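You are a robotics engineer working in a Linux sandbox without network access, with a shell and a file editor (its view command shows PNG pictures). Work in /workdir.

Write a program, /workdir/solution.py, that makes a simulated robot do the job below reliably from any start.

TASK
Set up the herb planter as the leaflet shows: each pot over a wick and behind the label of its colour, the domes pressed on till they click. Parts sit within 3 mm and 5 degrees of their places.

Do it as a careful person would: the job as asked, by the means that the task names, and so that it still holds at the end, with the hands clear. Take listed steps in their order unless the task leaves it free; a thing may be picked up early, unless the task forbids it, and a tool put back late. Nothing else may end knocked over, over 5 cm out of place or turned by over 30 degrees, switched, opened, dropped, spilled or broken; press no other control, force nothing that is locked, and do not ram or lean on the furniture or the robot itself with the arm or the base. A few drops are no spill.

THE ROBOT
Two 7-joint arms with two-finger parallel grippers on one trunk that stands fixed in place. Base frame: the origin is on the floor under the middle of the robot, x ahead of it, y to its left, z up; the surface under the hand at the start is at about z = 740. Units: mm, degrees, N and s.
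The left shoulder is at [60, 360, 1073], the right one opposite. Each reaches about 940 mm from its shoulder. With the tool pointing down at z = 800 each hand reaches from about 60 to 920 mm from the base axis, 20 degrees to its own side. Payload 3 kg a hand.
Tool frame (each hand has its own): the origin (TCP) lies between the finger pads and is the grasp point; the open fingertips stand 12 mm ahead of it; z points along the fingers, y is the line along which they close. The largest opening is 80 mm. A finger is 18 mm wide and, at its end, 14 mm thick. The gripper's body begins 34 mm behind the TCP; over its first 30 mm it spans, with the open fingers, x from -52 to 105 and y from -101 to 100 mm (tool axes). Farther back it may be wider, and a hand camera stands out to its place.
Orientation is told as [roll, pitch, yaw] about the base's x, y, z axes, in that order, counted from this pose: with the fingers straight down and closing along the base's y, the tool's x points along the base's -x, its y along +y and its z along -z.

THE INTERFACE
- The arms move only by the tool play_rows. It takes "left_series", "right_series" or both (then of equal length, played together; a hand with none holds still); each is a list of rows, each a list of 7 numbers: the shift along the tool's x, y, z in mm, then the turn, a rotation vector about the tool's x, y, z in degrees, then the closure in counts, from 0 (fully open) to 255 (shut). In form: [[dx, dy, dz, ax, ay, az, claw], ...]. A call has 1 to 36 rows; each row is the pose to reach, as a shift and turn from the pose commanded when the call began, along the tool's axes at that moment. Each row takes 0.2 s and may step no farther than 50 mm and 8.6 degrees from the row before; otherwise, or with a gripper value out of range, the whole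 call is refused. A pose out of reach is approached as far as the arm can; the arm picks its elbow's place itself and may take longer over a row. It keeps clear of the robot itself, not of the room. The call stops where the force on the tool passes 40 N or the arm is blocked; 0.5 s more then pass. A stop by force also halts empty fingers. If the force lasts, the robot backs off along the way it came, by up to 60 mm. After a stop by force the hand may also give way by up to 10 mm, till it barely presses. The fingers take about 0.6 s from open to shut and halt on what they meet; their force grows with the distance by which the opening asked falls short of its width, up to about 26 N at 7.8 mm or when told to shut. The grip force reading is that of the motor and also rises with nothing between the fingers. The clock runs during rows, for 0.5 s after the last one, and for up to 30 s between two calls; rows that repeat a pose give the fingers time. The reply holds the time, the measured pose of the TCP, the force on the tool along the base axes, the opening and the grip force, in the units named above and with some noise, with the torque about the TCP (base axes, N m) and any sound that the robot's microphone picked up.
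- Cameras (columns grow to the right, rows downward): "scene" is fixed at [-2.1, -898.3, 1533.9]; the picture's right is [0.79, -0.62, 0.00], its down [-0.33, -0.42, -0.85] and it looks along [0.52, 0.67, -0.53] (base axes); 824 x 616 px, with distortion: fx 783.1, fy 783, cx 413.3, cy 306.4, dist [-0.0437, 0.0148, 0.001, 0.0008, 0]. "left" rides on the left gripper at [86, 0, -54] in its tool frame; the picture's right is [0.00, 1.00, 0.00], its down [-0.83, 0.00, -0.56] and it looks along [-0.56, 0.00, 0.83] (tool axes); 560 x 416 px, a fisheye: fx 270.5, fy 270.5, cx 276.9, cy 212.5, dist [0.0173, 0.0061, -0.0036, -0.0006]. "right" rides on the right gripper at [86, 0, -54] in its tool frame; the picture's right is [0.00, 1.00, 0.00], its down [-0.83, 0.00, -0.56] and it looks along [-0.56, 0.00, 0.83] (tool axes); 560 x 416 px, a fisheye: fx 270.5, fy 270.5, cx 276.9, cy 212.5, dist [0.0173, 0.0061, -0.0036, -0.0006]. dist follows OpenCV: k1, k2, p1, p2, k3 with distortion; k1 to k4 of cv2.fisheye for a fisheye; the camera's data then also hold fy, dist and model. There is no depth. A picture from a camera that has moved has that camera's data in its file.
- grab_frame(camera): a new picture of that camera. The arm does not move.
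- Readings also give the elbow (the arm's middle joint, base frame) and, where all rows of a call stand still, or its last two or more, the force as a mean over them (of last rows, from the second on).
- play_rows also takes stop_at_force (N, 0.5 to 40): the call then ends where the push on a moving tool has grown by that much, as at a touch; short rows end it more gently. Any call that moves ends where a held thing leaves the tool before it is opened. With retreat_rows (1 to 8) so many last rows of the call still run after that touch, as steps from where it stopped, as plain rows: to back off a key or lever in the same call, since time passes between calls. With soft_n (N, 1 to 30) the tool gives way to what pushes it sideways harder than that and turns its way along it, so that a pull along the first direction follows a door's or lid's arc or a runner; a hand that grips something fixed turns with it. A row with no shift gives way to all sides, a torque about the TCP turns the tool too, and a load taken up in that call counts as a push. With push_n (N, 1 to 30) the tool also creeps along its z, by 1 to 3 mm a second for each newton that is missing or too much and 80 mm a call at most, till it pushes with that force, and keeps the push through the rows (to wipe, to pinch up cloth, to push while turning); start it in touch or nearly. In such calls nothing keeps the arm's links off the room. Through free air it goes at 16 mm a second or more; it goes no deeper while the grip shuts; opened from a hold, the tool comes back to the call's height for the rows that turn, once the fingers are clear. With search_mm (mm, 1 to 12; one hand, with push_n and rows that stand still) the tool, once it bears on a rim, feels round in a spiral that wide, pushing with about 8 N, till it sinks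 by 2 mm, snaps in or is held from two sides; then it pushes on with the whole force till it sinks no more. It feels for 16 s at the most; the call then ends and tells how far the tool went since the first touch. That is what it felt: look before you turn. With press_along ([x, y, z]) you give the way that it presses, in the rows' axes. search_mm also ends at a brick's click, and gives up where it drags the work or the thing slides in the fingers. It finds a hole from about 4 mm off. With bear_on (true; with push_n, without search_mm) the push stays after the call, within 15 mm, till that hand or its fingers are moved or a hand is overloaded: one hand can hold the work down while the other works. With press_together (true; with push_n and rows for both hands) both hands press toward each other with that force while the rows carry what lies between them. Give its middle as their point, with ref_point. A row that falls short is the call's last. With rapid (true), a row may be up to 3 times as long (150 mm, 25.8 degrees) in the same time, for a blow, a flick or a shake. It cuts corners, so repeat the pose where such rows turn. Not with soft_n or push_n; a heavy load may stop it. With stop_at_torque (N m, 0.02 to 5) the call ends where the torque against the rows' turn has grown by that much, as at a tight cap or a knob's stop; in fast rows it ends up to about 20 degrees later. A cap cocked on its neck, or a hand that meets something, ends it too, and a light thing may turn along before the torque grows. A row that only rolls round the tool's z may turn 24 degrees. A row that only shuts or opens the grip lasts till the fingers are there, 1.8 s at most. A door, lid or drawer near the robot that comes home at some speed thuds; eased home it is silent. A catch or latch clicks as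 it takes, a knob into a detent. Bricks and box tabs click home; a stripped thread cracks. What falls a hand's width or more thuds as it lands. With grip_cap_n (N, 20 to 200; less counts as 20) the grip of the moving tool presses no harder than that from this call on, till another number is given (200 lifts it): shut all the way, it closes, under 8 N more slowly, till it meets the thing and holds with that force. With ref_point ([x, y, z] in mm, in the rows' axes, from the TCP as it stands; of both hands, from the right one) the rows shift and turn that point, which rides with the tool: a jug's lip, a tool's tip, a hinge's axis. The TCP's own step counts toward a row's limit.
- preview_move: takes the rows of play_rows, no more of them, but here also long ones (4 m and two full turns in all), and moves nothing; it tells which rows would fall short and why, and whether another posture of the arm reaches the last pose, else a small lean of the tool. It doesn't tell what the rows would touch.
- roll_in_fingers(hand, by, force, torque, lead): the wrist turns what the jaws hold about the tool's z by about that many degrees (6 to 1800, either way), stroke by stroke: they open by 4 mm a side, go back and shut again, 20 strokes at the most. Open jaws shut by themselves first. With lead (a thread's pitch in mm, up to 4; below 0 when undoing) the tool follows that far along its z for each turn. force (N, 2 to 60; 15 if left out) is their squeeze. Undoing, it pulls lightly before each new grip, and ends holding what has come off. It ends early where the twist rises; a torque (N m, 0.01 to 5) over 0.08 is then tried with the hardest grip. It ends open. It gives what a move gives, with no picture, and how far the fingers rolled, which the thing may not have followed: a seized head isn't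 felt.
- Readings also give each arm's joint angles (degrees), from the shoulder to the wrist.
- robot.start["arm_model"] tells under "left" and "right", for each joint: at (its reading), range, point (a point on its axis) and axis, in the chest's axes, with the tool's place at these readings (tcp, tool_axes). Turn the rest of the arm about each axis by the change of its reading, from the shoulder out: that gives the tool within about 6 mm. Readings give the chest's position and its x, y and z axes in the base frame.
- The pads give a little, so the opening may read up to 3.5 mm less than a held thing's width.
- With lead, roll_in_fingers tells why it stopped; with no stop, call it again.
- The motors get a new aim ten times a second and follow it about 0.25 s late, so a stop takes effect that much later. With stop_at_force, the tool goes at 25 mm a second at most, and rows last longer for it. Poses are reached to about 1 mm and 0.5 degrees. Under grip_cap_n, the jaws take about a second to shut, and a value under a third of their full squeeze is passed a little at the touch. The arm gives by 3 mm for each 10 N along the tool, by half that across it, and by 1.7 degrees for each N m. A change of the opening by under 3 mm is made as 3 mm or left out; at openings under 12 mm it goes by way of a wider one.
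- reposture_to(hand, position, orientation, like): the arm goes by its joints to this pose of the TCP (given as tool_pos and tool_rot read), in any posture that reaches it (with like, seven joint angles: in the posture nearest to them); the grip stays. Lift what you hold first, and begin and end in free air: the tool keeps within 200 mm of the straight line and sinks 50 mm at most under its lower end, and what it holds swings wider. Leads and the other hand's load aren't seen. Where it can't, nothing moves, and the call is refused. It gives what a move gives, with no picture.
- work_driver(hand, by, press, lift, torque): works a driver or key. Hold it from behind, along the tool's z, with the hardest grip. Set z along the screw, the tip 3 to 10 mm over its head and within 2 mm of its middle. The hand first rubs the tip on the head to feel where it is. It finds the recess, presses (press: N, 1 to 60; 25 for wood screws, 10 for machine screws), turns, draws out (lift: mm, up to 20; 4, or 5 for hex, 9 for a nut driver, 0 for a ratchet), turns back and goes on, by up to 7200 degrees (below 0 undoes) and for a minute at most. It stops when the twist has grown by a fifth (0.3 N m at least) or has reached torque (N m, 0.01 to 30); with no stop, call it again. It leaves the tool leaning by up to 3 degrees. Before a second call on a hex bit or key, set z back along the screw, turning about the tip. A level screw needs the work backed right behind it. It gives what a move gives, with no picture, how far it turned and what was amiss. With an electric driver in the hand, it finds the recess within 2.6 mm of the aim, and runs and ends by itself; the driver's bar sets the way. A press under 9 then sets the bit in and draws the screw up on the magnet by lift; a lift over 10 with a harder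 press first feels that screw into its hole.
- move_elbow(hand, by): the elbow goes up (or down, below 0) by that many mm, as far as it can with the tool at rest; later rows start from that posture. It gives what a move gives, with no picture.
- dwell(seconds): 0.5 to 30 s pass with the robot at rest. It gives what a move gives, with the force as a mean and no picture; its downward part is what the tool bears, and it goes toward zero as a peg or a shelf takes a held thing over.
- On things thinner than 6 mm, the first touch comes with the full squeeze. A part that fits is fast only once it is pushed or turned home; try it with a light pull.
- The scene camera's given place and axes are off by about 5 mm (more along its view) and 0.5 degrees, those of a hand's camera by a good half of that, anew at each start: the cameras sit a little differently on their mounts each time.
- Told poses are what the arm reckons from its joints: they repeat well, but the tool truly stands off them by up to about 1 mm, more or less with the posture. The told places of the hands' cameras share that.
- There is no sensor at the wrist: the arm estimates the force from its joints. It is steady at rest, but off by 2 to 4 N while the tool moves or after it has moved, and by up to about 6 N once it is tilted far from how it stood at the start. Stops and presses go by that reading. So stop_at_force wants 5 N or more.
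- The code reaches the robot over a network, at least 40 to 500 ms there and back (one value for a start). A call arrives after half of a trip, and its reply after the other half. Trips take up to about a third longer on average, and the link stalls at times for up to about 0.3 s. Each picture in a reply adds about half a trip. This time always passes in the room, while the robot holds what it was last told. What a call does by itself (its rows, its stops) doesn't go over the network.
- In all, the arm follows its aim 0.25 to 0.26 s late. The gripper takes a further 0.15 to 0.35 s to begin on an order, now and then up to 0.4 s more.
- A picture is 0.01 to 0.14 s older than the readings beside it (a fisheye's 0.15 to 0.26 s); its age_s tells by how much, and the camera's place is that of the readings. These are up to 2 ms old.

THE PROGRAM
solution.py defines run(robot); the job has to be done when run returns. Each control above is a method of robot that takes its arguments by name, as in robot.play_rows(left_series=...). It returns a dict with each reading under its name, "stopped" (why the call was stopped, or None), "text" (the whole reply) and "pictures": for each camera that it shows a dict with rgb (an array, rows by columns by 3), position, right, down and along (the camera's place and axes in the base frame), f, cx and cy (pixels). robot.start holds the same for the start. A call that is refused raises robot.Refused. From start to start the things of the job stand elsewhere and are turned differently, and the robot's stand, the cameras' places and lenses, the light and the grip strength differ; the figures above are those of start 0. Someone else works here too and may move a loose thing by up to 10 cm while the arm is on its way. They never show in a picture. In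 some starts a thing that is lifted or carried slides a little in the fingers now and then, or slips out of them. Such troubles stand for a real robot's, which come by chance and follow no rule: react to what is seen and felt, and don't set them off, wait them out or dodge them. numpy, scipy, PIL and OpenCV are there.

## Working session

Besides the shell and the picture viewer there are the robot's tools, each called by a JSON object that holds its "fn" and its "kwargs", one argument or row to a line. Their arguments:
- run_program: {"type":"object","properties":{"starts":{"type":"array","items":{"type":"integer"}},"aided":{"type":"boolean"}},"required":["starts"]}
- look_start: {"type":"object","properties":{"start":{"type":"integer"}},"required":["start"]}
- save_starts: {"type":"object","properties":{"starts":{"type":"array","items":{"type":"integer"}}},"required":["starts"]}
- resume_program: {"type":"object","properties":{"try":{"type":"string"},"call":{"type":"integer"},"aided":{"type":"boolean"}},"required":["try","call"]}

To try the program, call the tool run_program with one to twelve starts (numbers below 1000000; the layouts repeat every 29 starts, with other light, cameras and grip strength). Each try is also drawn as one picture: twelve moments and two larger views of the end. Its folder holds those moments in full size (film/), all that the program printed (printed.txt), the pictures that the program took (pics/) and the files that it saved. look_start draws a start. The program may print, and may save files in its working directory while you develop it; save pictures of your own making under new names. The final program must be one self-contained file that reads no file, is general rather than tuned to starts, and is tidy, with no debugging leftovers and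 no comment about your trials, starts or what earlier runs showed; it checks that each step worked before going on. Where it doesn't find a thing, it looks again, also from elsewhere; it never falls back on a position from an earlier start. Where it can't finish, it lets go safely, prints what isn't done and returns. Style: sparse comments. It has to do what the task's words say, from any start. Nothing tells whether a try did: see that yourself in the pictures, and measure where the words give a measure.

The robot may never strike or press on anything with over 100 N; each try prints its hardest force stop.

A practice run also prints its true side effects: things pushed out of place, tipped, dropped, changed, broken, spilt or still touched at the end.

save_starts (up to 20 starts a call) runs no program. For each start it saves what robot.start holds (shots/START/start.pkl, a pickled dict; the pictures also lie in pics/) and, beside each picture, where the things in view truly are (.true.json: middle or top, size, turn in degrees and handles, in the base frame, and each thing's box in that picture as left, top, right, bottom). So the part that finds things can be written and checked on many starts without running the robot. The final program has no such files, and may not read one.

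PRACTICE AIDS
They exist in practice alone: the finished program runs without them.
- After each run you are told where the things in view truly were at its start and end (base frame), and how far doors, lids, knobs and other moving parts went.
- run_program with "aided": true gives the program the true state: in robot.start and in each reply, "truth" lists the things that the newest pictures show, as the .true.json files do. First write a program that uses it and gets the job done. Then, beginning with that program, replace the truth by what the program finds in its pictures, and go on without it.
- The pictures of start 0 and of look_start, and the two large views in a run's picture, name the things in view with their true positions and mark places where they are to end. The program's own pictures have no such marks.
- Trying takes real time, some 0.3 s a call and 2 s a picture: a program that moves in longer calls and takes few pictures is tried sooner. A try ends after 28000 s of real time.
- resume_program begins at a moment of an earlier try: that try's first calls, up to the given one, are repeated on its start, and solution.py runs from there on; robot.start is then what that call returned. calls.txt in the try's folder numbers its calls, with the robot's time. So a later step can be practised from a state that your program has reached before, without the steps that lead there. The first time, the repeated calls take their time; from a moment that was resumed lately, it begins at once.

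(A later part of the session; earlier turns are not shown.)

```bash
cd /workdir; cat dev/src/40_plan.py dev/src/50_job.py
```

```text
# ---------------------------------------------------------------- choosing a hand and a grip

RELEASE = 9


@dataclass
class Plan:
    cost: float
    arm: Arm
    grip: Grip
    hand: np.ndarray  # in the part's frame
    goal: np.ndarray


@dataclass
class Stroke:
    cost: float
    arm: Arm
    hand: np.ndarray
    sink: float  # how far the hand goes on after its first touch
    shift: np.ndarray


def gaps(points, things, table, horizon):
    """Least distance from each set of points to each thing and to the table."""
    found = [thing.distance(points, horizon).min(-1) for thing in things]
    return np.stack(found + [np.minimum(points[..., 2].min(-1) - table, horizon)], -1)


def strain(arm, hand):
    stretch = max(arm.stretch(hand), arm.stretch(raised(hand, 100)))
    twist = arm.twist(hand)
    if stretch > arm.REACH or abs(twist + 45 * arm.side) > 150:
        return np.inf
    lean = angle(hand[:3, 2], UP)
    across = max(0, -arm.side * hand[1, 3] - 80)
    misses = sum(norm(step_of(inv(missed) @ hand)) < 15 for missed in arm.misses)
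    return ((max(0, stretch - 660) / 25) ** 2 + (twist / 90) ** 2 + (lean / 25) ** 2 + (across / 80) ** 2
            + 4 * misses)


def efforts(arms, hands, skin, things, table):
    """How hard each pose of the hand is for each arm, by its reach and by what is in the way."""
    cost = np.array([[strain(arm, hand) for hand in hands] for arm in arms])
    able = np.isfinite(cost).any(0)
    if able.any():
        room = gaps(np.array([carry(hand, skin) for hand in hands[able]]), things, table, 14)
        cost[:, able] += np.where(room.min(-1) < 1, np.inf, (((14 - room) / 6) ** 2).sum(-1))
        wrists = np.array([[[arm.wrist(hand)] for hand in hands] for arm in arms])
        cost[gaps(wrists, things, table, 70).min(-1) < 70] = np.inf
    return cost


def plans(arms, part, start, goal, things, table):
    """Ways to take the part from start to goal with one grip, the best first."""
    shape, found = part.shape, []
    fallen = not part.at(start).upright
    turns = np.array([pose(yaw=yaw) for yaw in range(0, 360, 10 if shape.spins else 180)])
    twins = [np.eye(4), shape.twin] if fallen and shape.twin is not None else [np.eye(4)]
    grips = [replace(grip, opening=grip.width + RELEASE + 2) for grip in shape.grips] if fallen else shape.grips[:1]
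    askew, steep = 0.12 if shape.spins else 0.35, 0.42 if fallen else 0.57
    for (rank, grip), twin in product(enumerate(grips), twins):
        skins = hand_skin(grip.opening), hand_skin(grip.width + RELEASE)
        height = min(carry(at, np.array(grip.point))[2] - part.at(at).foot for at in (start @ twin, goal))
        for lean in range(-180, 180, 5):
            # A part that lies flat is taken with the very corner of the fingertips.
            across, _, upward = pose(lean=lean)[0, :3]
            rise = max(0, 12 * abs(upward) + 9 * abs(across) + 2 - height) * fallen
            holds = pose(*grip.point) @ turns @ pose(np.sign(upward) * rise, lean=lean)
            ends = start @ twin @ holds, goal @ holds
            level = [np.flatnonzero((np.abs(hands[:, 2, 1]) < askew) & (hands[:, 2, 2] > steep)) for hands in ends]
            if not all(map(len, level)):
                continue
            picks = efforts(arms, ends[0][level[0]], skins[0], things + [part.at(start)], table)
            if np.isinf(picks).all():
                continue
            puts = efforts(arms, ends[1][level[1]], skins[1], things + [part.at(goal)], table)
            for arm, pick, put in zip(arms, picks, puts):
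                twists = ([arm.twist(hand) for hand in hands[able]] for hands, able in zip(ends, level))
                total = pick[:, None] + put + np.abs(np.subtract.outer(*twists)) / 120 + 2 * rank
                if not shape.spins:
                    total[np.not_equal.outer(*level)] = np.inf
                i, j = np.unravel_index(total.argmin(), total.shape)
                if np.isfinite(total[i, j]):
                    hand = twin @ holds[level[0][i]]
                    found.append(Plan(total[i, j], arm, grip, hand, ends[1][level[1][j]] @ inv(hand)))
    return sorted(found, key=lambda plan: plan.cost)


def strokes(arms, part, shift, things, table):
    """Ways for the shut fingertips to shift a part, from behind it or pressed on its top."""
    skin, fingers = carry(part.pose, part.shape.skin), hand_skin(0)
    top = skin[skin[:, 2] > skin[:, 2].max() - 1].mean(0)
    behind = np.r_[part.middle[:2], part.foot + 1.5] - np.outer(np.arange(8, 90, 3), shift / norm(shift))
    for yaw, lean in product(range(0, 360, 30), range(-45, 46, 15)):
        turned = pose(yaw=yaw, lean=lean)
        tips = carry(turned, fingers[fingers[:, 2] < 0])
        turned = pose(*-tips[tips[:, 2] < tips[:, 2].min() + 1].mean(0)) @ turned
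        clear = part.distance(carry(turned, fingers) + behind[:, None], 9).min(1) > 3
        for point, sink in ((behind[clear.argmax()], -1.5), (top + 1.5 * UP, 3)):
            hands = np.array([pose(*point + share * shift) @ turned for share in spread(0, 1, 20 / norm(shift))])
            costs = efforts(arms, hands[:1], fingers, things + [part], table)[:, 0]
            if np.isfinite(costs).any():
                costs += efforts(arms, hands, fingers, things, table).max(1)
                yield from (Stroke(cost, arm, hands[0], sink, shift) for cost, arm in zip(costs, arms) if cost < np.inf)


# ---------------------------------------------------------------- the job

def levelled(part):
    """The part's pose without the slight tilt of its seat or of a measurement."""
    return pose(*coords(part.pose)[:4]) if part.upright else part.pose


def hover_height(hand):
    """How far above its aim the hand must be for its camera to look down on it."""
    return 50 + 1.3 * max(0, coords(hand)[4])


class Job(Scene):

    # ------------------------------------------------------------ getting about

    def route(self, arm, goal):
        """Up, across and down, as low as is safe."""
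        points, pace = hand_skin(arm.opening)[::2], 45
        if arm.load:
            points, pace = np.vstack([points, carry(arm.hold, arm.load.shape.skin[::2])]), 30
        things, start = self.others(arm.load), arm.aim
        far = norm((goal - start)[:2, 3]) > 40
        for height in np.arange(min(start[2, 3], goal[2, 3], self.level + 280), self.level + 290, 12):
            first, last = (raised(m, max(0, height - m[2, 3])) for m in (start, goal))
            swept = np.array([carry(m, points) for m in [first] + arm.between(first, last, 15, 5)])
            if gaps(swept, things, self.level + 75 * far, 25).min() > 20 * far + 2:
                break
        up = arm.between(start, first, pace) + [first] if first[2, 3] > start[2, 3] else []
        down = [last] + arm.between(last, goal, pace * 0.7) if last[2, 3] > goal[2, 3] else []
        return up + arm.between(first, last, pace) + down + [goal]

    def travel(self, arm, goal):
        for other in self.arms:
            if other is not arm:
                self.park(other)
        if not arm.play(self.route(arm, goal)):
            raise Trouble(f"the {arm.name} hand did not get there ({arm.stopped or 'it fell short'})")

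    def park(self, arm):
        spot = pose(*arm.shoulder[:2] + [430, 210 * arm.side], self.level + 270, 25 * arm.side)
        if norm((spot - arm.aim)[:3, 3]) > 30:
            arm.play(self.route(arm, spot))

    def look_from(self, arm, x, y, height=250, twist=0, lean=0):
        """Takes a picture from that place over the board, or from as near to it as the arm reaches."""
        point = carry(self.board.pose, np.array([x, y, height]))
        while arm.stretch(station := pose(*point, arm.bearing(pose(*point)) + twist, lean)) > arm.REACH - 15:
            point[:2] += 0.02 * (arm.shoulder - point)[:2]
        self.travel(arm, station)
        return self.look(arm)

    # ------------------------------------------------------------ finding things

    def find_trough(self, views):
        more = (self.look_from(arm, x, 120 * arm.side, 300) for x in (-80, 60) for arm in self.arms)
        if not any(self.spot_trough(view) for view in chain(views, more)):
            raise Trouble("the trough is not to be seen")

    def find_board(self):
        """The trough marks the board's place; the leaflet is taken to stand close behind until it is seen."""
        self.board.pose = pose(650, 0, TABLE + BOARD_HEIGHT)
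        self.find_trough(View(self.robot.start["pictures"][arm.name], arm) for arm in self.arms[::-1])
        self.board.pose = self.trough.pose
        self.leaflet.pose = self.board.pose @ pose(105, 0, -BOARD_HEIGHT, lean=-27)

    def orient(self, arm):
        """Calibrates the arm's camera and, with it, finds the deck and the leaflet."""
        arm.lens = np.eye(4)
        views = [self.look_from(arm, -70, 60 * arm.side)]
        self.find_trough(views)
        self.balance(views[0])
        self.spot(views[0], self.deck)
        for x, y, height, twist, lean in ((-60, 90, 170, -45, 15), (-60, 20, 150, 80, -10), (-40, 0, 120, 25, -8)):
            views.append(self.look_from(arm, x, y * arm.side, height, twist * arm.side, lean))
        if not self.calibrate(arm, views):
            raise Trouble(f"the pictures of the {arm.name} camera do not agree")
        if norm((self.trough.pose - self.board.pose)[:3, 3]) < 15:
            self.board.pose = self.trough.pose
        self.spot_leaflet(views[0])

    def find(self):
        """Looks for the parts whose places are not known, first round where one was lost."""
        places = (-80, 280), (30, 300), (-170, 200), (-60, 30), (-60, 460), (-190, 340)
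        stations = [(x, side * y, 250, 0) for (x, y), side in product(places, (-1, 1))]
        if self.last_seen is not None:
            x, y, _ = carry(inv(self.board.pose), self.last_seen)
            stations = [(x - 20, y, 200, twist) for twist in (0, -70, 70)] + stations
        views = []
        for x, y, height, twist in stations:
            if not self.lost:
                return
            view = self.look_from(self.arms[int(y < 0)], x, y, height, twist)
            for part in self.loose() if self.last_seen is not None else ():
                near = norm(part.middle - view.camera[:3, 3]) < 330 and view.shows(part, self.others(part))
                if near and not self.confirm(view, part):
                    part.place(None)
            for part in self.lost:
                self.spot(view, part)
            views.append(view)
            if len(views) % 3 == 0:
                for part in self.lost:
                    self.spot_fallen(views[-3:], part)

    def watch(self, view, part):
        """Makes sure that the part and the loose things in sight are where they were."""
        for thing in [part] + [other for other in self.loose(part) if view.shows(other, self.others(other))]:
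            before = thing.middle
            if self.confirm(view, thing):
                if norm(thing.middle - before) > 10:
                    raise Trouble(f"the {thing} has moved")
            elif self.spot(view, thing):
                raise Trouble(f"the {thing} has moved")
            elif thing is part:
                self.lose(part)
                raise Trouble(f"the {part} is not where it was")

    # ------------------------------------------------------------ handling

    def pick(self, part, plan):
        arm = plan.arm
        arm.opening, arm.width = plan.grip.opening, plan.grip.width
        hand = levelled(part) @ plan.hand
        self.travel(arm, raised(hand, hover_height(hand)))
        self.watch(self.look(arm), part)
        if not part.seat:
            arm.go(raised(levelled(part) @ plan.hand, 26), pace=15)
            self.watch(self.look(arm), part)
        hand = levelled(part) @ plan.hand
        arm.go(raised(hand, 20), pace=12)
        arm.go(raised(hand, 0 if part.upright else -2.5), pace=5, touch=9)
        if arm.pose[2, 3] > hand[2, 3] + 3:
            raise Trouble(f"the hand met something on its way to the {part}")
        arm.set_opening(0)
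        if abs(arm.gap - arm.width) > 3:
            raise Trouble(f"the fingers closed to {arm.gap} mm on the {part}")
        miss = step_of(inv(hand) @ arm.pose)
        arm.load, arm.hold = part, inv(plan.hand @ nudge(miss * [1, 0, 1, 0, 1, 0]))
        arm.slipped = arm.clicked = False
        self.pressed.discard(part.seat)
        part.place(part.pose)
        arm.play([raised(hand, z) for z in (1.5, 4, 8, 14, 22, 32, 44, 56, 64, 66, 66)])
        self.inspect_load(arm, measured=False)

    def inspect_load(self, arm, measured=True):
        if not arm.holds:
            raise Trouble(f"the {arm.load} slipped out of the fingers")
        view = self.look(arm)
        self.check_hold(view, measured)
        return view

    def put(self, arm, seat, offset):
        part, depth = arm.load, seat.depth

        def hand(height):
            return raised(seat.pose @ offset @ inv(arm.hold), height)

        hover = depth + hover_height(hand(0)) - 15
        self.travel(arm, hand(hover))
        self.sight_seat(self.inspect_load(arm), seat)
        self.likely.add(seat)
        heading = pose(yaw=coords(hand(0))[3])
        for forward, sideways in ((0, 0), (0, 0), (1.5, 0), (-1.5, 0), (0, 1.5), (0, -1.5), (3, 0), (-3, 0)):
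            shift = pose(*carry(heading, np.array([forward, sideways, 0])))
            arm.go(hand(depth + 17), pace=10)
            self.sight_seat(self.inspect_load(arm), seat)
            arm.go(shift @ hand(depth + 6), pace=6)
            if self.press(arm, shift @ hand(0), seat):
                part.place(seat.pose @ offset, seat if depth else None)
                return self.let_go(arm)
        raise Trouble(f"the {part} does not go home")

    def press(self, arm, home, seat):
        """Pushes the load down, harder each time; tells whether it is home then."""
        clicks = seat.base.kind == "pot"
        # A loaded arm gives outward, which would shove the work.
        way = carry(pose(yaw=arm.bearing(home)), np.array([-0.08 * clicks, 0, -1]))
        for force in (14, 30, 38) if clicks else (8, 14, 22):
            arm.go(pose(*way * (force - 2) / 1.5) @ home, pace=3, touch=force)
            short = arm.pose[2, 3] - home[2, 3]
            seated = arm.clicked if clicks else short < (2 if seat.depth else 5)
            if seated or not arm.holds or short > seat.depth - 2.5:
                break
        arm.go(raised(home, short), touch=40)
        return seated and arm.holds

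    def let_go(self, arm):
        arm.load = None
        arm.set_opening(min(80, arm.gap + RELEASE))
        arm.go(raised(arm.aim, hover_height(arm.aim)), pace=12)

    def recover(self, arm, origin, offset):
        """Frees the hand after a mishap: what it still holds goes back to where it was, or at least down."""
        if arm.holds:
            with suppress(Trouble):
                self.put(arm, origin, offset)
        if arm.holds:
            arm.go(raised(arm.aim, self.level - arm.aim[2, 3]), pace=5, touch=8)
        if arm.load:
            arm.load.pose = arm.pose @ arm.hold
            self.lose(arm.load)
            arm.load = None
        if arm.opening == 0:
            arm.set_opening(min(80, max(arm.gap, arm.width) + RELEASE))
        arm.go(raised(arm.aim, max(0, self.level + 130 - arm.aim[2, 3])), pace=12)

    def move(self, part, plan, seat):
        arm, offset = plan.arm, inv(seat.pose) @ plan.goal
        origin = part.seat or Seat(part.kind, self.board, inv(self.board.pose) @ levelled(part))
        back = inv(origin.pose) @ levelled(part)
        if part is self.deck:
            self.travel(arm, raised(plan.goal @ plan.hand, 90))
            self.sight_seat(self.look(arm), seat)
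        try:
            self.pick(part, plan)
            self.put(arm, seat, offset)
        except Trouble:
            arm.misses.append((plan.goal if arm.load else origin.pose @ back) @ plan.hand)
            self.recover(arm, origin, back)
            raise

    def shove(self, part, stroke):
        arm, hand = stroke.arm, stroke.hand
        arm.misses.append(hand)
        arm.opening = 0
        self.travel(arm, raised(hand, 30))
        arm.go(raised(hand, -10), pace=4, touch=8)
        if arm.pose[2, 3] < hand[2, 3] + 4:
            start = raised(hand, arm.pose[2, 3] - hand[2, 3] - stroke.sink)
            arm.go(start, touch=40)
            arm.go(pose(*stroke.shift) @ start, pace=4, touch=12)
        arm.go(raised(arm.aim, 110), pace=12)
        arm.set_opening(80)
        part.pose = pose(*stroke.shift / 2) @ part.pose
        self.lose(part)

    # ------------------------------------------------------------ deciding what to do

    def plans(self, part, start, goal, *without):
        return plans(self.arms, part, start, goal, self.others(part, *without), self.table)[:1]

    def free_places(self, part):
        """Poses on the board with room for the part, the roomiest and most central first."""
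        places = [self.board.pose @ pose(x, y) for x, y in product((-165, -130, -95), range(-340, 341, 34))]
        skin = carry(raised(resting(part.shape, 0), 13), part.shape.skin)
        low = gaps(np.array([carry(place, skin) for place in places]), self.others(part), -np.inf, 12).min(-1)
        high = gaps(np.array([[place[:3, 3] + 50 * UP] for place in places]), self.others(part, self.board), -np.inf, 100)
        ranks = [abs(place[1, 3]) / 20 - room for place, room in zip(places, high.min(-1))]
        return [places[k] for k in np.argsort(ranks) if low[k] >= 12]

    def stopovers(self, part, places):
        """Where to put a part for a while, each with the pose in which it will stay there."""
        def vacant(seats):
            return [(seat, seat.pose) for seat in seats if seat.kind == part.kind and not self.occupant(seat)]

        yield from vacant(self.holders)
        shape, tilts = part.shape, []
        if shape.stands is not None:
            tilts += [(0, 0)] + [(shape.stands, 0)] * (not part.upright and shape.stands > 0)
        if not part.upright and part is not self.deck:
            tilts.append((shape.tilts[0], shape.tilts[0]))
        for (tilt, final), place in product(tilts, places[:5]):
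            for turned in [place @ pose(yaw=yaw) for yaw in range(0, 360, 45 if tilt else 360)]:
                spot = Seat(part.kind, self.board, inv(self.board.pose) @ turned @ resting(shape, tilt))
                if gaps(carry(raised(spot.pose, 8), shape.skin), self.others(part), -np.inf, 7).min() >= 7:
                    yield spot, turned @ resting(shape, final)
        if part.kind in ("wick", "label"):
            yield from vacant(self.seats)

    def direct(self, part, seat, *without):
        if self.occupant(seat) in (None, part):
            yield from ((part, plan, seat) for plan in self.plans(part, levelled(part), seat.pose, *without))

    def detours(self, part, seat, *without):
        """Moves to a stopover from which the part can reach the seat, or where it at least stands again."""
        start = levelled(part)
        if self.plans(part, start, start, *without):
            for stop, final in self.stopovers(part, self.free_places(part)):
                for plan in self.plans(part, start, stop.pose, *without):
                    if part.at(final).upright > part.upright or self.plans(part, final, seat.pose, *without):
                        yield part, plan, stop

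    def movable(self, part, seat, *without):
        return any(chain(self.direct(part, seat, *without), self.detours(part, seat, *without)))

    def clearances(self, part, seat):
        """Moves that take a neighbour out of the way of the hand."""
        def distance(m):
            return norm(m[:2, 3] - part.middle[:2])

        near = sorted(self.loose(part), key=lambda other: distance(other.pose))[:3]
        for group in [[other] for other in near] + [near]:
            for other in group if self.movable(part, seat, *group) else ():
                places = sorted(self.free_places(other), key=lambda place: -min(distance(place), 200))
                for stop, _ in self.stopovers(other, places):
                    if distance(stop.pose) > max(distance(other.pose), 80) + 20:
                        yield from self.direct(other, stop)

    def strokes(self, part, seat):
        """Strokes that bring a part which no grip reaches to where one does."""
        things, shifts = self.others(part), []
        skin = carry(raised(part.pose, 3), part.shape.skin)
        touching = np.minimum(gaps(skin, things, self.table, 1), 0)
        for heading, length in product(range(0, 360, 30), (30, 60, 100, 150)):
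            shift = length * pose(yaw=heading)[:3, 0]
            x, y, _ = carry(inv(self.board.pose), part.middle + shift)
            swept = skin + spread(0, 1, 5 / length)[:, None, None] * shift
            if -190 < x < 60 and abs(y) < 360 and (gaps(swept, things, self.table, 1) > touching - 2).all():
                shifts.append(shift)
        for without, shift in product(([part], self.loose()), sorted(shifts, key=norm)):
            if self.movable(part.at(pose(*shift) @ part.pose), seat, *without):
                yield from sorted(strokes(self.arms, part, shift, things, self.table), key=lambda stroke: stroke.cost)

    def candidates(self, seat):
        parts = [part for part in self.others() if seat.takes(part) and not self.done(part.seat)]
        return [part for part in parts if part.seat is seat] or parts

    def moves(self, seats):
        """Moves towards filling the seats: straight there, else by a stopover, else a neighbour aside."""
        for seat in seats:
            direct = [move for part in self.candidates(seat) for move in self.direct(part, seat)]
            yield from sorted(direct, key=lambda move: move[1].cost)
        for ways, seat in product((self.detours, self.clearances), seats):
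            for part in self.candidates(seat):
                yield from ways(part, seat)

    def done(self, seat):
        return seat in self.pressed and self.occupant(seat) is not None

    def dislodge(self, seats):
        """Frees a fallen part that no grip reaches by a stroke; failing that, has the parts sought anew."""
        waiting = {part: seat for seat in seats for part in self.candidates(seat)}
        for part, seat in waiting.items():
            for stroke in () if part.upright else self.strokes(part, seat):
                return self.shove(part, stroke)
        for part in waiting:
            self.lose(part)
        raise Trouble(f"no {seats[0].kind} can be brought to its place")

    def fill(self, kind):
        """Does one step of the leaflet."""
        for _ in range(10):
            self.find()
            seats = [seat for seat in self.seats if seat.kind == kind and not self.done(seat)]
            if not seats:
                return
            part, plan, target = next(self.moves(seats), (None, None, None))
            if not part:
                self.dislodge(seats)
                continue
            self.move(part, plan, target)
            if target in seats and target.takes(part):
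                self.pressed.add(target)
            if not self.confirm(self.look(plan.arm), part):
                self.lose(part)
        raise Trouble(f"a {kind} does not stay in its place")

    def review(self):
        """Checks that the parts on top are all still in their seats."""
        views = [self.look_from(arm, -90, 40 * arm.side, 200) for arm in self.arms]
        for part in self.parts:
            if part.kind in ("dome", "label", "float") and not any(self.confirm(view, part) for view in views):
                self.lose(part)

    def insist(self, step, *arguments):
        for _ in range(5):
            try:
                return step(*arguments)
            except Trouble as trouble:
                print(f"Trying again: {trouble}")
        return step(*arguments)

    def run(self):
        try:
            self.insist(self.find_board)
            for arm in self.arms:
                self.insist(self.orient, arm)
            for _ in range(2):
                for kind in STEPS:
                    self.insist(self.fill, kind)
                self.insist(self.review)
                if not self.lost:
                    break
        except Trouble as trouble:
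            print(f"Giving up: {trouble}")
        for arm in self.arms:
            with suppress(Trouble):
                self.park(arm)
        left = [str(seat) for seat in self.seats if not self.done(seat)]
        print("Not done: " + ", ".join(left) if left else "The planter is set up.")


def run(robot):
    Job(robot).run()
```

```bash
cd /workdir; cat dev/src/20_vision.py; cat dev/log.py; cat dev/drop.py; cat dev/build.py; cat dev/tr.sh
```

```text
# ---------------------------------------------------------------- seeing

# Bounds of hue and the least saturation.
HUES = {"orange": (2, 21, 0.42), "red": (-15, 14, 0.45), "yellow": (38, 62, 0.44), "blue": (207, 236, 0.4),
        "green": (95, 170, 0.2), "oak": (19, 31, 0.38)}
TONES = [*HUES, "pale", "white", "moss"]


def ramp(value, width):
    return np.clip(0.5 + value / width, 0, 1)


class View:
    """One picture of a hand's camera."""

    def __init__(self, picture, arm):
        self.arm, self.hand, self.picture = arm, arm.pose, picture
        self.told = pose(*picture["position"])
        self.told[:3, :3] = np.array([picture["right"], picture["down"], picture["along"]]).T
        self.free = self.unmasked(arm.gap)
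        self.develop()

    def develop(self):
        self.rgb = self.picture["rgb"] * np.float32(self.arm.balance / 255)
        smooth = cv2.GaussianBlur(self.rgb, (0, 0), 0.8)
        self.shade = np.log(smooth + 0.08)
        hue, saturation, value = cv2.split(cv2.cvtColor(smooth, cv2.COLOR_RGB2HSV))
        tones = [ramp((high - low) / 2 - np.abs((hue - (low + high) / 2 + 180) % 360 - 180), 8)
                 * ramp(saturation - least, least * 0.6) * ramp(value - 0.05, 0.04) for low, high, least in HUES.values()]
        pale = ramp(0.27 - saturation, 0.15) * ramp(value - 0.07, 0.06)
        white = pale * ramp(smooth[..., 0] / (smooth[..., 2] + 1e-3) - 0.91, 0.12)
        dark = ramp((cv2.GaussianBlur(self.shade, (0, 0), 4) - self.shade).mean(2) - 0.03, 0.06)
        moss = np.maximum(tones[TONES.index("green")], dark * pale)  # green, or a grey line behind glass
        self.tones = np.dstack(tones + [pale, white, moss])

    @property
    def camera(self):
        return self.told @ self.arm.lens

    def project(self, points):
        p, lens = carry(inv(self.camera), points), self.picture
        radius = np.hypot(p[..., 0], p[..., 1]) + 1e-9
        theta = np.minimum(np.arctan2(radius, p[..., 2]), 1.5)
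        scale = theta * np.polyval([*lens["dist"][3::-1], 1], theta ** 2) / radius
        return np.stack([lens["f"] * scale * p[..., 0] + lens["cx"], lens["fy"] * scale * p[..., 1] + lens["cy"]], -1)

    def unmasked(self, opening):
        """The pixels that show neither the hand nor the lens's border."""
        height, width = self.picture["rgb"].shape[:2]
        rows, columns = np.indices((height, width))
        mask = np.uint8(np.hypot(columns - self.picture["cx"], rows - self.picture["cy"]) > 1.07 * self.picture["f"])
        mask[int(0.86 * height):] = mask[0] = mask[:, 0] = mask[:, -1] = 1
        for box in hand_boxes(opening)[:6]:
            corners = self.project(carry(self.hand, box.skin(50)))
            cv2.fillConvexPoly(mask, cv2.convexHull(np.int32(np.round(corners))), 1)
        return cv2.dilate(mask, np.ones((9, 9), np.uint8)) == 0

    def index(self, pixels):
        column, row = np.moveaxis(np.rint(pixels).astype(int), -1, 0)
        return row.clip(0, self.free.shape[0] - 1), column.clip(0, self.free.shape[1] - 1)

    def unhidden(self, points, things, margin=2):
        sight = self.camera[:3, 3] - points
        steps = np.arange(1.5, 150, 2.5)
        rays = points[:, None] + steps[:, None] * (sight / norm(sight, axis=1)[:, None])[:, None]
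        passed = steps > norm(sight, axis=1)[:, None] - 10
        keep = self.free[self.index(self.project(points))]
        for thing in things:
            clear = thing.distance(rays[keep], 3, "glass") > np.minimum(0.08 * steps - 0.3, margin) - 0.2
            keep[keep] = (clear | passed[keep]).all(1)
        return keep

    def shows(self, thing, others):
        """Whether most of the thing is in sight."""
        skin = carry(raised(thing.pose, 1), thing.shape.skin)
        return self.unhidden(skin[::len(skin) // 60 + 1], others).mean() > 0.6

    def edges(self, thing, others):
        """The edges that ought to show: points in the thing's frame, outward normals in the picture, tones, axes."""
        eye = carry(inv(thing.pose), self.camera[:3, 3])
        pitch = np.clip(norm(thing.shape.hull.half) / 14, 2, 4)
        found = []
        for solid in thing.shape.solids:
            if solid.tone in TONES:
                points, tangents = solid.edges(eye, pitch)
                alike = [other for other in thing.shape.solids if other is not solid and other.tone == solid.tone]
                keep = np.all([other.bulk(points) > 0.1 for other in alike] + [np.ones(len(points), bool)], 0)
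                found.append((points[keep], tangents[keep], np.full((keep.sum(), 1), TONES.index(solid.tone))))
        points, tangents, tones = stacked(found)
        world = carry(thing.pose, points)
        pixels = self.project(world)
        run = self.project(carry(thing.pose, points + 0.1 * tangents)) - pixels
        normals = run[:, ::-1] * [-1, 1] / (norm(run, axis=1)[:, None] + 1e-9)
        keep = self.unhidden(world, [thing], 0)
        keep[keep] = self.unhidden(world[keep], others)
        return points[keep], normals[keep], tones[keep, 0], np.abs(tangents[keep]).argmax(1)

    def evidence(self, pixels, normals, tones, span):
        """How much each pixel looks like an edge with the given tone inside."""
        inner, outer = self.index(pixels - span * normals), self.index(pixels + span * normals)
        contrast = norm(self.shade[inner] - self.shade[outer], axis=-1)
        match = self.tones[(*inner, tones)] * (1 - 0.6 * self.tones[(*outer, tones)])
        return contrast / (contrast + 0.2) * (0.2 + 0.8 * match) * self.free[inner]

    def measure(self, pixels, normals, tones, reach):
        """The nearest fitting edge along each normal, and a weight for it."""
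        steps = np.arange(-reach - 1, reach + 1.01, 0.25)
        line = pixels[:, None] + steps[:, None] * normals[:, None]
        profile = cv2.remap(self.rgb, line.astype(np.float32), None, cv2.INTER_CUBIC)
        slope = 4 * norm(gaussian_filter1d(profile, 2.5, axis=1, order=1, mode="nearest"), axis=2)
        strength = slope / (profile.mean(2) + 0.15)
        match = self.tones[(*self.index(line - 1.7 * normals[:, None]), tones[:, None])]
        peak = (slope > np.roll(slope, 1, 1)) & (slope >= np.roll(slope, -1, 1)) & (np.abs(steps) <= reach)
        merit = peak * strength / (strength + 0.15) * (0.25 + 0.75 * match)
        best = (merit * np.exp(-0.5 * (steps / reach) ** 2)).argmax(1).clip(1, len(steps) - 2)
        each = np.arange(len(best))
        a, b, c = (slope[each, best + k] for k in (-1, 0, 1))
        offset = steps[best] + 0.25 * np.clip(0.5 * (a - c) / np.minimum(a - 2 * b + c, -1e-9), -1, 1)
        return pixels + offset[:, None] * normals, merit[each, best]

    def flattened(self, tone, height, xs, ys):
        """The tone as it would lie on a level plane."""
        pixels = self.project(np.dstack([*np.meshgrid(xs, ys, indexing="ij"), np.full((len(xs), len(ys)), height)]))
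        at = self.index(pixels)
        return np.float32(self.tones[(*at, TONES.index(tone))] * self.free[at])


def settle(view, thing, others, reach, axes=np.eye(3)[:2]):
    """Shifts the thing along two axes to where its outline matches best; returns the match and that pose."""
    points, normals, tones, _ = view.edges(thing, others)
    if len(points) < 12:
        return 0, thing.pose
    pick = slice(None, None, len(points) // 150 + 1)
    world = carry(thing.pose, points[pick])
    pixel = np.median(norm(world - view.camera[:3, 3], axis=1)) / view.picture["f"]
    pitch = max(1.6 * pixel, reach / 18)
    steps = spread(-reach, reach, pitch)
    shifts = np.dstack(np.meshgrid(steps, steps)).reshape(-1, 2) @ axes
    span = max(2, 0.7 * pitch / pixel)
    score = view.evidence(view.project(world + shifts[:, None]), normals[pick], tones[pick], span).mean(1)
    best = (score * (1 - 0.1 * (norm(shifts, axis=1) / reach) ** 2)).argmax()
    return score[best], pose(*shifts[best]) @ thing.pose


@dataclass
class Guess:
    """A thing whose pose is open by sigma along and about the axes of frame."""
    thing: Thing
    frame: np.ndarray
    sigma: tuple
    within: float = np.inf  # only edges so near to the frame's z axis count


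def adjust(views, guesses, others, lens=None, reaches=(3.5, 2, 1.5)):
    """Fits the guesses' poses, and the lens of the arm given as lens, to the edges in the views.

    Returns the poorest match, from 0 to 1, of any of the things in any view that shows it.
    """
    starts = [guess.thing.pose for guess in guesses]
    sigma = np.concatenate([guess.sigma for guess in guesses] + [[2.5, 2.5, 4, 0.3, 0.3, 0.3]] * bool(lens) + [[0.2]])
    first_lens = lens and lens.lens

    def apply(x):
        steps = x[:-1].reshape(-1, 6)
        for guess, start, step in zip(guesses, starts, steps):
            guess.thing.pose = guess.frame @ nudge(step) @ inv(guess.frame) @ start
        if lens:
            lens.lens = first_lens @ nudge(steps[-1])

    def misses(view, thing, points, normals, found, *_):
        return ((view.project(carry(thing.pose, points)) - found) * normals).sum(1)

    def residuals(z):
        apply(z * sigma)
        errors = [(misses(*mark) + z[-1] * sigma[-1], mark[-2]) for mark in marks]
        return np.concatenate([z] + [np.sign(e) * np.sqrt(w * np.log1p((e / 0.4) ** 2)) for e, w in errors])

    def match(mark):
        """Edges of each tone and direction count alike, however many they are."""
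        weights, groups = mark[-2:]
        each = np.minimum(2 * weights, 1) * np.exp(-0.5 * (misses(*mark) / 0.9) ** 2)
        return np.average(each, weights=1 / np.maximum(np.bincount(groups)[groups], 12))

    z, everything = np.zeros(len(sigma)), others + [guess.thing for guess in guesses]
    for reach in reaches:
        marks = []
        for view, guess in product(views, guesses):
            thing = guess.thing
            edges = view.edges(thing, [other for other in everything if other is not thing])
            near = norm(carry(inv(guess.frame) @ thing.pose, edges[0])[:, :2], axis=1) < guess.within
            points, normals, tones, axes = (column[near] for column in edges)
            if len(points) >= 16:
                found, weights = view.measure(view.project(carry(thing.pose, points)), normals, tones, reach)
                marks.append((view, thing, points, normals, found, weights, 3 * tones + axes))
        z = least_squares(residuals, z, max_nfev=12, xtol=1e-3, ftol=1e-3).x
        apply(z * sigma)
    return min(map(match, marks), default=0)


def sightings(view, thing, rest, yaws, region, count):
    """Poses, out of the rest pose turned and shifted across the region, at which the thing's tones show best."""
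    pitch = 2.0
    xs, ys = (np.arange(low, high, pitch) for low, high in region)
    half = int((norm(thing.shape.skin - thing.shape.hull.middle, axis=1).max() + 14) / pitch)
    cells = pitch * np.arange(-half, half + 1)
    heights = carry(rest, thing.shape.skin)[:, 2]
    levels = np.arange(heights.min() + 0.7, heights.max(), 2.5)
    grid = carry(inv(rest), np.stack(np.meshgrid(cells, cells, levels, indexing="ij"), -1))
    solids = [solid for solid in thing.shape.solids if solid.tone != "glass"]
    tops = np.array([np.where(solid.distance(grid) < 0, levels, -np.inf).max(-1) for solid in solids])
    owner = np.where(np.isfinite(tops.max(0)), tops.argmax(0), -1)
    layers = []
    for k, solid in enumerate(solids):
        inside = owner == k
        if solid.tone in TONES and inside.sum() > 4:
            alike = np.isin(owner, [j for j, other in enumerate(solids) if other.tone == solid.tone])
            around = (cv2.dilate(np.uint8(inside), np.ones((9, 9), np.uint8)) > 0) & ~alike
            body = levels[np.nonzero(solid.distance(grid) < 0)[2]]
            height = np.median(tops[k][inside] if rest[2, 2] > 0.85 else body)
            kernel = np.float32(inside / inside.sum() - around / max(around.sum(), 1))
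            layers.append((view.flattened(solid.tone, height, xs, ys), kernel))
    turns = [cv2.getRotationMatrix2D((half, half), float(yaw), 1) for yaw in yaws]
    scores = np.array([np.mean([cv2.filter2D(layer, -1, cv2.warpAffine(kernel, turn, kernel.shape))
                                for layer, kernel in layers], 0) for turn in turns])
    found = []
    while len(found) < count and scores.max() > 0.1:
        k, i, j = np.unravel_index(scores.argmax(), scores.shape)
        found.append(pose(xs[i], ys[j], yaw=yaws[k]) @ rest)
        scores[:, max(i - 10, 0):i + 11, max(j - 10, 0):j + 11] = -1
    return found
import pickle,time,sys,traceback
import warnings; warnings.simplefilter('ignore')
np.set_printoptions(precision=1,suppress=True,linewidth=220)
DBG={'views':[],'n':0,'t':0,'truth':None,'trace':[],'low':[]}
def tr(*a): DBG['trace'].append('%3d %5.0f '%(DBG['n'],DBG['t'])+' '.join(str(x) for x in a))
class Spy:
    def __init__(s,r): s.r=r; s.start=r.start; s.Refused=r.Refused; DBG['truth']=r.start.get('truth')
    def __getattr__(s,n):
        def f(**k):
            x=getattr(s.r,n)(**k); DBG['n']+=1; DBG['t']=x.get('t',DBG['t']); DBG['last']=x
            if n=='grab_frame': DBG['truth']=x.get('truth')
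            return x
        return f
_play=Arm.play
def play(self,path,touch=None):
    ok=_play(self,path,touch); c=sys._getframe(1); c=c.f_back if c.f_code.co_name in('go','set_opening') else c; x=DBG['last']
    tr('   ',self.name[0],c.f_code.co_name,len(path),coords(path[-1]),'miss',(self.pose-path[-1])[:3,3],'gap',self.gap,'F',np.array(x[self.name+'_ft_force']),'q',np.int32(x[self.name+'_joint angles']),'OK' if ok else 'STOP '+self.stopped[:60],x.get('heard') or '')
    return ok
Arm.play=play
_look=Scene.look
def look(self,arm):
    v=_look(self,arm); f=sys._getframe(1); tag=f.f_code.co_name+'<'+f.f_back.f_code.co_name
    A=self.holders+self.seats
    st=[(t.kind,t.colour,None if t.pose is None else t.pose.copy(),None if t.seat is None else A.index(t.seat) if t.seat in A else -1) for t in [self.board,self.trough,self.leaflet]+self.parts]
    p=dict(v.picture); p['rgb']=cv2.imencode('.png',p['rgb'])[1]
    part=f.f_locals.get('part'); seat=f.f_back.f_locals.get('seat')
    DBG['views'].append(dict(tag=tag,n=DBG['n'],arm=arm.name,pic=p,pose=arm.pose,gap=arm.gap,truth=DBG['truth'],state=st,lens=arm.lens,balance=arm.balance,load=self.parts.index(arm.load) if arm.load else None,hold=arm.hold,part=self.parts.index(part) if part in self.parts else None,seat=A.index(seat) if seat in A else None,fits=[]))
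    tr('LOOK',len(DBG['views'])-1,tag,arm.name)
    return v
Scene.look=look
def terr(thing):
    if not DBG['truth']: return None
    c=[t for t in map(truth_thing,DBG['truth']) if t and t.kind==thing.kind and t.colour==thing.colour]
    return min((thing.middle-t.middle for t in c),key=norm) if c else None
def wrap(name,who):
    f=getattr(Scene,name)
    def g(self,*a,**k):
        t=who(self,*a); b=t.pose; DBG['sc']=[]; r=f(self,*a,**k); sc=DBG['sc']; DBG['sc']=[]
        if t.pose is None: tr('      ',name,t,r,'max %.2f'%max(sc,default=0)); return r
        s=max(sc,default=0) if 'spot' in name or name=='check_hold' or name=='confirm' and not t.seat else (sc or [0])[-1]; e=terr(t)
        tr('      ',name,t,r,'%.2f'%s,'moved',None if b is None else (t.pose-b)[:3,3],'at',coords(t.pose),'err',e,t.seat or '')
        if DBG['views']: DBG['views'][-1]['fits'].append((name,t.kind,t.colour,bool(t.seat),r,s,b,t.pose,e))
        return r
    setattr(Scene,name,g)
_adj=adjust
def adjust(*a,**k):
    s=_adj(*a,**k); DBG.setdefault('sc',[]).append(s); return s
for n,w in (('confirm',lambda s,v,t:t),('spot',lambda s,v,t:t),('spot_fallen',lambda s,v,t:t),('spot_trough',lambda s,v:s.trough),('spot_leaflet',lambda s,v:s.leaflet),('calibrate',lambda s,a,v:s.trough),('check_hold',lambda s,v,m:v.arm.load),('sight_seat',lambda s,v,t:t.base)): wrap(n,w)
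_pick=Job.pick
def pick(self,part,plan):
    tr('PICK',part,plan.arm.name,'cost %.1f'%plan.cost,coords(part.pose),'grip',coords(plan.hand)); return _pick(self,part,plan)
Job.pick=pick
_shove=Job.shove
def shove(self,part,k):
    print('SHOVE',part,k.arm.name[0],coords(k.hand)[3:5].round(),'sink',k.sink,k.shift[:2].round()); return _shove(self,part,k)
Job.shove=shove
_move=Job.move
def move(self,part,plan,seat):
    if not part.upright or seat not in self.seats:
        print('MOVE',part,plan.arm.name[0],'z',plan.grip.point[2],'leans %.0f/%.0f'%(coords(part.pose@plan.hand)[4],coords(plan.goal@plan.hand)[4]),'to',seat if seat in self.seats else coords(seat.offset)[:5].round())
    return _move(self,part,plan,seat)
Job.move=move
_sf=Scene.spot_fallen
def sf(self,views,part):
    r=_sf(self,views,part)
    if r: print('FOUND',part,(part.middle-self.board.pose[:3,3]).round(),'tilt %.0f'%angle(part.pose[:3,2],UP),'err',terr(part))
    return r
Scene.spot_fallen=sf
_press=Job.press
def press(self,arm,home,seat):
    r=_press(self,arm,home,seat); tr('PRESS',arm.load,seat,r,'short %.1f'%(arm.pose[2,3]-home[2,3]))
    if not r: _print('[%d] press failed'%DBG['n'],arm.load,'short %.1f'%(arm.pose[2,3]-home[2,3]))
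    return r
Job.press=press
_print=print
def print(*a): tr('PRINT',*a); _print('[%d]'%DBG['n'],*a)
def run(robot):
    t0=time.process_time()
    try: Job(Spy(robot)).run()
    except Exception: _print(traceback.format_exc()[-900:])
    finally:
        _print('calls',DBG['n'],'views',len(DBG['views']),'t',DBG['t'],'cpu %.0f'%(time.process_time()-t0))
        pickle.dump(DBG['views'],open('views.pkl','wb')); open('trace.txt','w').write('\n'.join(DBG['trace']))
CHANCE=@CHANCE@
_travel=Job.travel
def travel(self,arm,goal):
    D=DBG.setdefault('drop',dict(rng=np.random.default_rng(int(abs(self.robot.start['left_tool_pos'][0])*10)),seen=set()))
    part=arm.load
    if part and part not in D['seen'] and norm((goal-arm.aim)[:2,3])>60:
        D['seen'].add(part)
        if D['rng'].random()<CHANCE.get(part.kind,0):
            for o in self.arms:
                if o is not arm: self.park(o)
            path=self.route(arm,goal); k=int(D['rng'].uniform(0.25,0.7)*len(path)); rows=arm.rows(path[:k+3])
            for r in rows[arm.name+'_series'][max(k-1,0):]: r[6]=max(0,round((80-arm.width-14)*255/80))
            arm.read(self.robot.play_rows(**rows)); arm.aim=arm.pose; arm.slipped=True
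            raise Trouble('DROP %s %d/%d'%(part,k,len(path)))
    return _travel(self,arm,goal)
Job.travel=travel
def drop_run(self):
    self.insist(self.find_board)
    for arm in self.arms: self.insist(self.orient,arm)
    gone=[]
    Scene.lost=property(lambda s:[p for p in s.parts if p.pose is None and p not in gone])
    for kind in STEPS:
        n=0
        for _ in range(9):
            try: self.fill(kind); break
            except Trouble as t:
                print(t); n+='DROP' not in str(t)
                if n>=3 or 'can be brought' in str(t) and n>=2:
                    print('SKIP',kind,[((np.array(t['centre'])-self.board.pose[:3,3]).round().tolist(),t['tilt']) for t in DBG['truth'] if kind in t['name']])
                    gone+=[p for p in self.parts if p.kind==kind and not self.done(p.seat)]
                    if kind in('deck','pot'): return
                    break
    print('left',[str(s) for s in self.seats if not self.done(s)])
Job.run=drop_run
import glob,sys
src=''.join(open(f).read() for f in sorted(glob.glob('/workdir/dev/src/*.py')))
open('/workdir/dev/core.py','w').write(src)
for h in sys.argv[1:]: src+='\n\n'+open('/workdir/dev/'+h+'.py').read()
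open('/workdir/solution.py','w').write(src)
#!/bin/bash
# tr.sh run from to : compact trace by call number
awk -v a=$2 -v b=$3 '$1>=a && $1<=b' /workdir/runs/$1/trace.txt | sed -E 's/ q \[[^]]*\]//; s/ +/ /g; s/\[ /[/g; s/stopped in row [0-9]+ \([a-z]+ hand\): //' | cut -c1-170
```

```bash
cd /workdir; ls runs | tail -12; cat runs/015_start45/printed.txt | head -80; dev/tr.sh 015_start45 66 100
```

```text
012_start63
013_start30
013_start32
013_start36
013_start37
014_start40
014_start41
014_start43
014_start44
015_start45
015_start46
015_start47
[33] DROP wick 7/21
[39] FOUND wick [-31. 214.   5.] tilt 90 err [-0.8 -0.3 -0.2]
[67] DROP wick 5/17
[73] FOUND wick [ 77. 236.   7.] tilt 89 err [-1.1  0.   1.6]
[73] MOVE wick l z 47 leans 26/-65 to [ 35. 205.   0.   0.  -0.]
[76] the dome has moved
[76] MOVE wick l z 47 leans -14/-15 to [-138. -306.    5.    0.  -90.]
[93] press failed wick short 37.2
[98] press failed wick short 37.8
[103] press failed wick short 36.1
[108] press failed wick short 35.9
[113] press failed wick short 35.2
[118] press failed wick short 33.1
[126] MOVE wick r z 47 leans -55/35 to wick of the blue row
[132] the dome has moved
[132] MOVE wick l z 47 leans -55/35 to wick of the blue row
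[152] press failed wick short 15.2
[157] press failed wick short 16.2
[162] press failed wick short 15.3
[167] press failed wick short 14.4
[172] press failed wick short 15.5
[177] press failed wick short 15.4
[182] press failed wick short 15.2
[187] press failed wick short 15.2
[198] the wick does not go home
[198] SKIP wick [([15.0, -56.0, 33.0], 0), ([-174.0, -301.0, 22.0], 93)]
[213] DROP deck 8/12
[219] FOUND deck [-29.   1.  68.] tilt 1 err [-0.5 -0.5  0.5]
[238] press failed deck short 5.9
[243] press failed deck short 5.7
[248] press failed deck short 6.2
[253] press failed deck short 6.3
[258] press failed deck short 6.1
[263] press failed deck short 6.2
[268] press failed deck short 7.5
[273] press failed deck short 7.5
[283] the deck does not go home
[302] press failed deck short 6.6
[307] press failed deck short 6.6
[312] press failed deck short 7.5
[317] press failed deck short 7.1
[322] press failed deck short 7.6
[327] press failed deck short 6.9
[332] press failed deck short 7.1
[337] press failed deck short 6.9
[347] the deck does not go home
[353] the deck is not where it was
[353] SKIP deck [([-28.0, 1.0, 65.0], 5)]
calls 353 views 92 t 603.8 cpu 92
 66 134 l recover 3 [715.5 234.7 903.1 -12.2 -0. 0.4] miss [0. -0.6 0.3] gap 33.0 F [0.3 -1.4 -0.6] OK 
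 67 136 l recover 2 [715.5 234.7 903.1 -12.2 -0. 0.4] miss [0. -0.6 0.2] gap 33.0 F [0.3 -1.1 -0.6] OK 
 67 136 PRINT DROP wick 5/17
 68 137 l travel 3 [695.1 235.1 951.1 -11.1 -0. 0. ] miss [0. -0.3 -0.1] gap 33.0 F [-0.7 0. -0.2] OK 
 69 137 LOOK 22 look_from<find left
 69 137 confirm blue pot True 0.91 moved [-0.9 -0. -0. ] at [629. 324.5 751. -0. -0.1 -0. ] err [-0.9 -0.5 0. ] 
 69 137 spot wick False max 0.29
 70 140 l travel 12 [695.1 235.1 951.1 -81.1 -0. 0. ] miss [-0.2 0.7 -0.6] gap 33.0 F [-0.6 0.3 -0.7] OK 
 71 140 LOOK 23 look_from<find left
 71 140 confirm wick True 0.90 moved [-0. 0.1 -0. ] at [679.2 336. 755.8 43.8 -90. -179.7] err [-0.8 -0.9 -0.2] 
 71 140 confirm blue pot True 0.94 moved [0.1 -0.7 0. ] at [629.1 323.8 751. -0. -0.1 -0. ] err [-0.8 -1.2 0. ] 
 71 140 confirm yellow pot True 0.95 moved [-0. -1.1 0. ] at [510.1 335.4 751. -0. 0. -0. ] err [-0.9 -1.6 0. ] 
 71 140 spot wick False max 0.20
 72 146 l travel 22 [695.1 235.1 951.1 58.9 -0. 0. ] miss [-0.5 -0.1 0.2] gap 33.0 F [-1. -0.5 0.1] OK 
 73 146 LOOK 24 look_from<find left
 73 146 confirm wick True 0.91 moved [0.5 2.3 -1.8] at [679.7 338.4 754. -134.9 -90. -0.3] err [0.4 0.8 -2. ] 
 73 146 confirm blue pot True 0.88 moved [0.2 1. -0. ] at [629.3 324.8 751. -0. -0.1 -0. ] err [-0.6 -0.1 0. ] 
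 73 146 confirm yellow pot True 0.89 moved [0. 1.2 0. ] at [510.1 336.6 751. 0. 0. -0.1] err [-1. -0.4 0. ] 
 73 146 spot wick False max 0.10
 73 146 spot_fallen wick True 0.91 moved None at [758.8 366.3 757. -161.2 -53.3 -88. ] err [-1.1 0. 1.6] 
 73 146 PRINT FOUND wick [77. 236. 7.] tilt 89 err [-1.1 0. 1.6]
 73 146 PRINT MOVE wick l z 47 leans 26/-65 to [35. 205. 0. 0. -0.]
 73 146 PICK wick left cost 23.0 [758.8 366.3 757. -161.2 -53.3 -88. ] grip [-10. -5.8 8. -150. 65. -180. ]
 74 154 l travel 22 [762.4 359.3 852.5 -69.7 26. -7.4] miss [-0.5 -0.5 -0.3] gap 21.0 F [0.1 0. 0. ] OK 
 75 154 LOOK 25 pick<pick left
 75 154 confirm wick True 0.93 moved [-0.4 0.6 -1.1] at [758.4 366.8 755.9 -160.2 -53.3 -88. ] err [-1. 0.7 0.5] 
 75 154 confirm wick True 0.86 moved [-0.3 -3.4 1.8] at [679.3 334.9 755.8 -136.6 -90. -0.2] err [-0.6 -2. -0.2] 
 75 154 confirm deck True 0.55 moved [1.8 -0.3 0.2] at [541.7 106. 751.8 0.2 0.4 0.3] err [1.6 1. 0.7] 
 75 154 confirm blue pot True 0.84 moved [-0. -1.8 0. ] at [629.3 323. 751.1 0. -0. 0.1] err [-0.7 -2. 0.1] 
 75 154 confirm dome True 0.69 moved [-24.1 -90.4 -11. ] at [504.6 -303.5 740.1 -0. 0.1 0. ] err [-25.5 -88.5 -10.8] 
 76 156 l recover 4 [762.1 359. 881. -69.7 26.1 -7.3] miss [0.8 0. -0.2] gap 21.0 F [0.2 -1.3 -0.3] OK 
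 76 156 PRINT the dome has moved
 76 156 PRINT MOVE wick l z 47 leans -14/-15 to [-138. -306. 5. 0. -90.]
 76 156 PICK wick left cost 23.0 [758.4 366.8 755.9 -160.2 -53.3 -88. ] grip [-9.6 -5.5 47. 30. 75. 0. ]
 77 169 l travel 7 [774.3 322.8 817.9 -73.5 -13.7 -6.9] miss [-0.5 -0.4 0.8] gap 21.0 F [-2.1 1.8 -0.6] OK 
 78 169 LOOK 26 pick<pick left
 78 169 confirm wick True 0.95 moved [0. -0.3 -0. ] at [758.4 366.6 755.9 -160. -53.3 -88. ] err [-0.9 0.5 0.5] 
 78 169 confirm wick True 0.94 moved [-0.2 1.2 0. ] at [679.1 336.2 755.8 43.3 -90. -180. ] err [-0.9 -0.7 -0.2] 
 78 169 confirm blue pot True 0.82 moved [0.1 1.4 0. ] at [629.4 324.5 751.1 0. -0. 0.2] err [-0.6 -0.7 0.1] 
 79 170 l pick 3 [774.4 322.6 793.9 -73.4 -13.7 -6.9] miss [0. 0.3 0.1] gap 21.0 F [-1.7 0.9 -1.1] OK 
 80 170 LOOK 27 pick<pick left
 80 170 confirm wick True 0.92 moved [-0.1 -0.1 0. ] at [758.3 366.4 755.9 -160.1 -53.3 -88.1] err [-1. 0.3 0.5] 
 80 170 confirm wick True 0.84 moved [-0.1 -0.2 0. ] at [679. 336. 755.8 43.6 -90. -180. ] err [-0.9 -1. -0.2] 
 81 172 l pick 2 [774.3 322.4 787.9 -73.4 -13.7 -6.9] miss [0.2 0.4 -0.6] gap 21.0 F [-2.1 0.8 0.5] OK 
 82 174 l pick 6 [774.3 322.4 765.4 -73.4 -13.7 -6.9] miss [-0.3 0.1 0.2] gap 21.0 F [-1.2 0.8 0.1] OK 
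 83 176 l pick 3 [774.3 322.4 765.4 -73.4 -13.7 -6.9] miss [-0.3 -0. 0.1] gap 8.6 F [-1.1 0.8 0.3] OK 
 84 179 l pick 11 [774.3 322.4 833.9 -73.4 -13.7 -6.9] miss [0. -0.3 0.1] gap 8.6 F [-1.3 0.5 -2.2] OK 
 85 179 LOOK 28 inspect_load<pick left
 85 179 check_hold wick None 0.74 moved [-0.9 -0.1 0.2] at [758. 366.1 824.6 -160.6 -53. -88.5] err [-0.5 -0. 0. ] 
 87 186 l travel 29 [499.4 -199.6 799.5 178.9 -14.8 0.3] miss [-1. -0.7 4.1] gap 8.8 F [-1. 0. 9.9] OK 
 88 186 LOOK 29 inspect_load<put left
 88 186 check_hold wick None 0.60 moved [0. 0. 0.] at [545.5 -200.3 794.9 88.8 -60.1 -90.4] err [1. 0.1 -3.2] 
 88 186 sight_seat board None 0.00 moved [0. 0. 0.] at [690. 103.5 751. -1.1 0. 0. ] err [70. -0.1 11. ] 
 89 188 l put 4 [499.4 -199.6 781.5 178.9 -14.8 0.3] miss [0.6 -1.3 16.5] gap 8.6 F [-5.9 11.2 37.1] STOP 
 90 188 LOOK 30 inspect_load<put left
 90 188 check_hold wick None 0.62 moved [0. 0. 0.] at [547.2 -201.1 790.1 87. -61.1 -92.4] err [1.7 0.3 -5.4] 
 90 188 sight_seat board None 0.00 moved [0. 0. 0.] at [690. 103.5 751. -1.1 0. 0. ] err [70. -0.1 11. ] 
 91 190 l put 6 [499.4 -199.6 770.5 178.9 -14.8 0.3] miss [0.8 -3. 29.9] gap 8.6 F [-1.2 2.7 6.8] STOP the force on the tool passed i 
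 92 191 l press 15 [499.4 -199.6 760.5 178.9 -14.8 0.3] miss [0.8 -3.5 40.6] gap 8.6 F [-0.3 1.7 3.5] STOP the force on the tool changed 
 93 192 l press 2 [499.4 -199.6 801.1 178.9 -14.8 0.3] miss [-0. 0.2 0.6] gap 8.8 F [0.7 -2. 4.6] OK 
 93 192 PRESS wick wick False short 37.2
 94 194 l put 3 [499.4 -199.6 781.5 178.9 -14.8 0.3] miss [1.8 -0.1 17.3] gap 8.6 F [-4.2 9.2 34.1] STOP 
 95 194 LOOK 31 inspect_load<put left
 95 194 check_hold wick None 0.64 moved [0. 0. 0.] at [548.4 -200. 790.5 87.7 -60.7 -91.4] err [1.9 0.5 -5.8] 
 95 194 sight_seat board None 0.00 moved [0. 0. 0.] at [690. 103.5 751. -1.1 0. 0. ] err [70. -0.1 11. ] 
 96 195 l put 6 [499.4 -199.6 770.5 178.9 -14.8 0.3] miss [2. -1.5 30.5] gap 8.6 F [-2.4 2. 8.4] STOP the force on the tool passed i 
 97 196 l press 15 [499.4 -199.6 760.5 178.9 -14.8 0.3] miss [2.2 -2. 40.9] gap 8.6 F [-1.2 1.3 4.9] STOP the force on the tool changed 
 98 197 l press 2 [499.4 -199.6 801.4 178.9 -14.8 0.3] miss [0.5 0.1 0.9] gap 8.8 F [1.2 -2.2 4.9] OK 
 98 197 PRESS wick wick False short 37.8
 99 199 l put 3 [499.4 -199.6 781.5 178.9 -14.8 0.3] miss [2.5 -0.3 17.1] gap 8.6 F [-3.1 8.1 33.8] STOP 
100 199 LOOK 32 inspect_load<put left
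100 199 check_hold wick None 0.34 moved [0. 0. 0.] at [549.1 -200.2 790.6 87.1 -61.1 -92. ] err [1.6 0.3 -5.9] 
100 199 sight_seat board None 0.00 moved [0. 0. 0.] at [690. 103.5 751. -1.1 0. 0. ] err [70. -0.1 11. ] 
```

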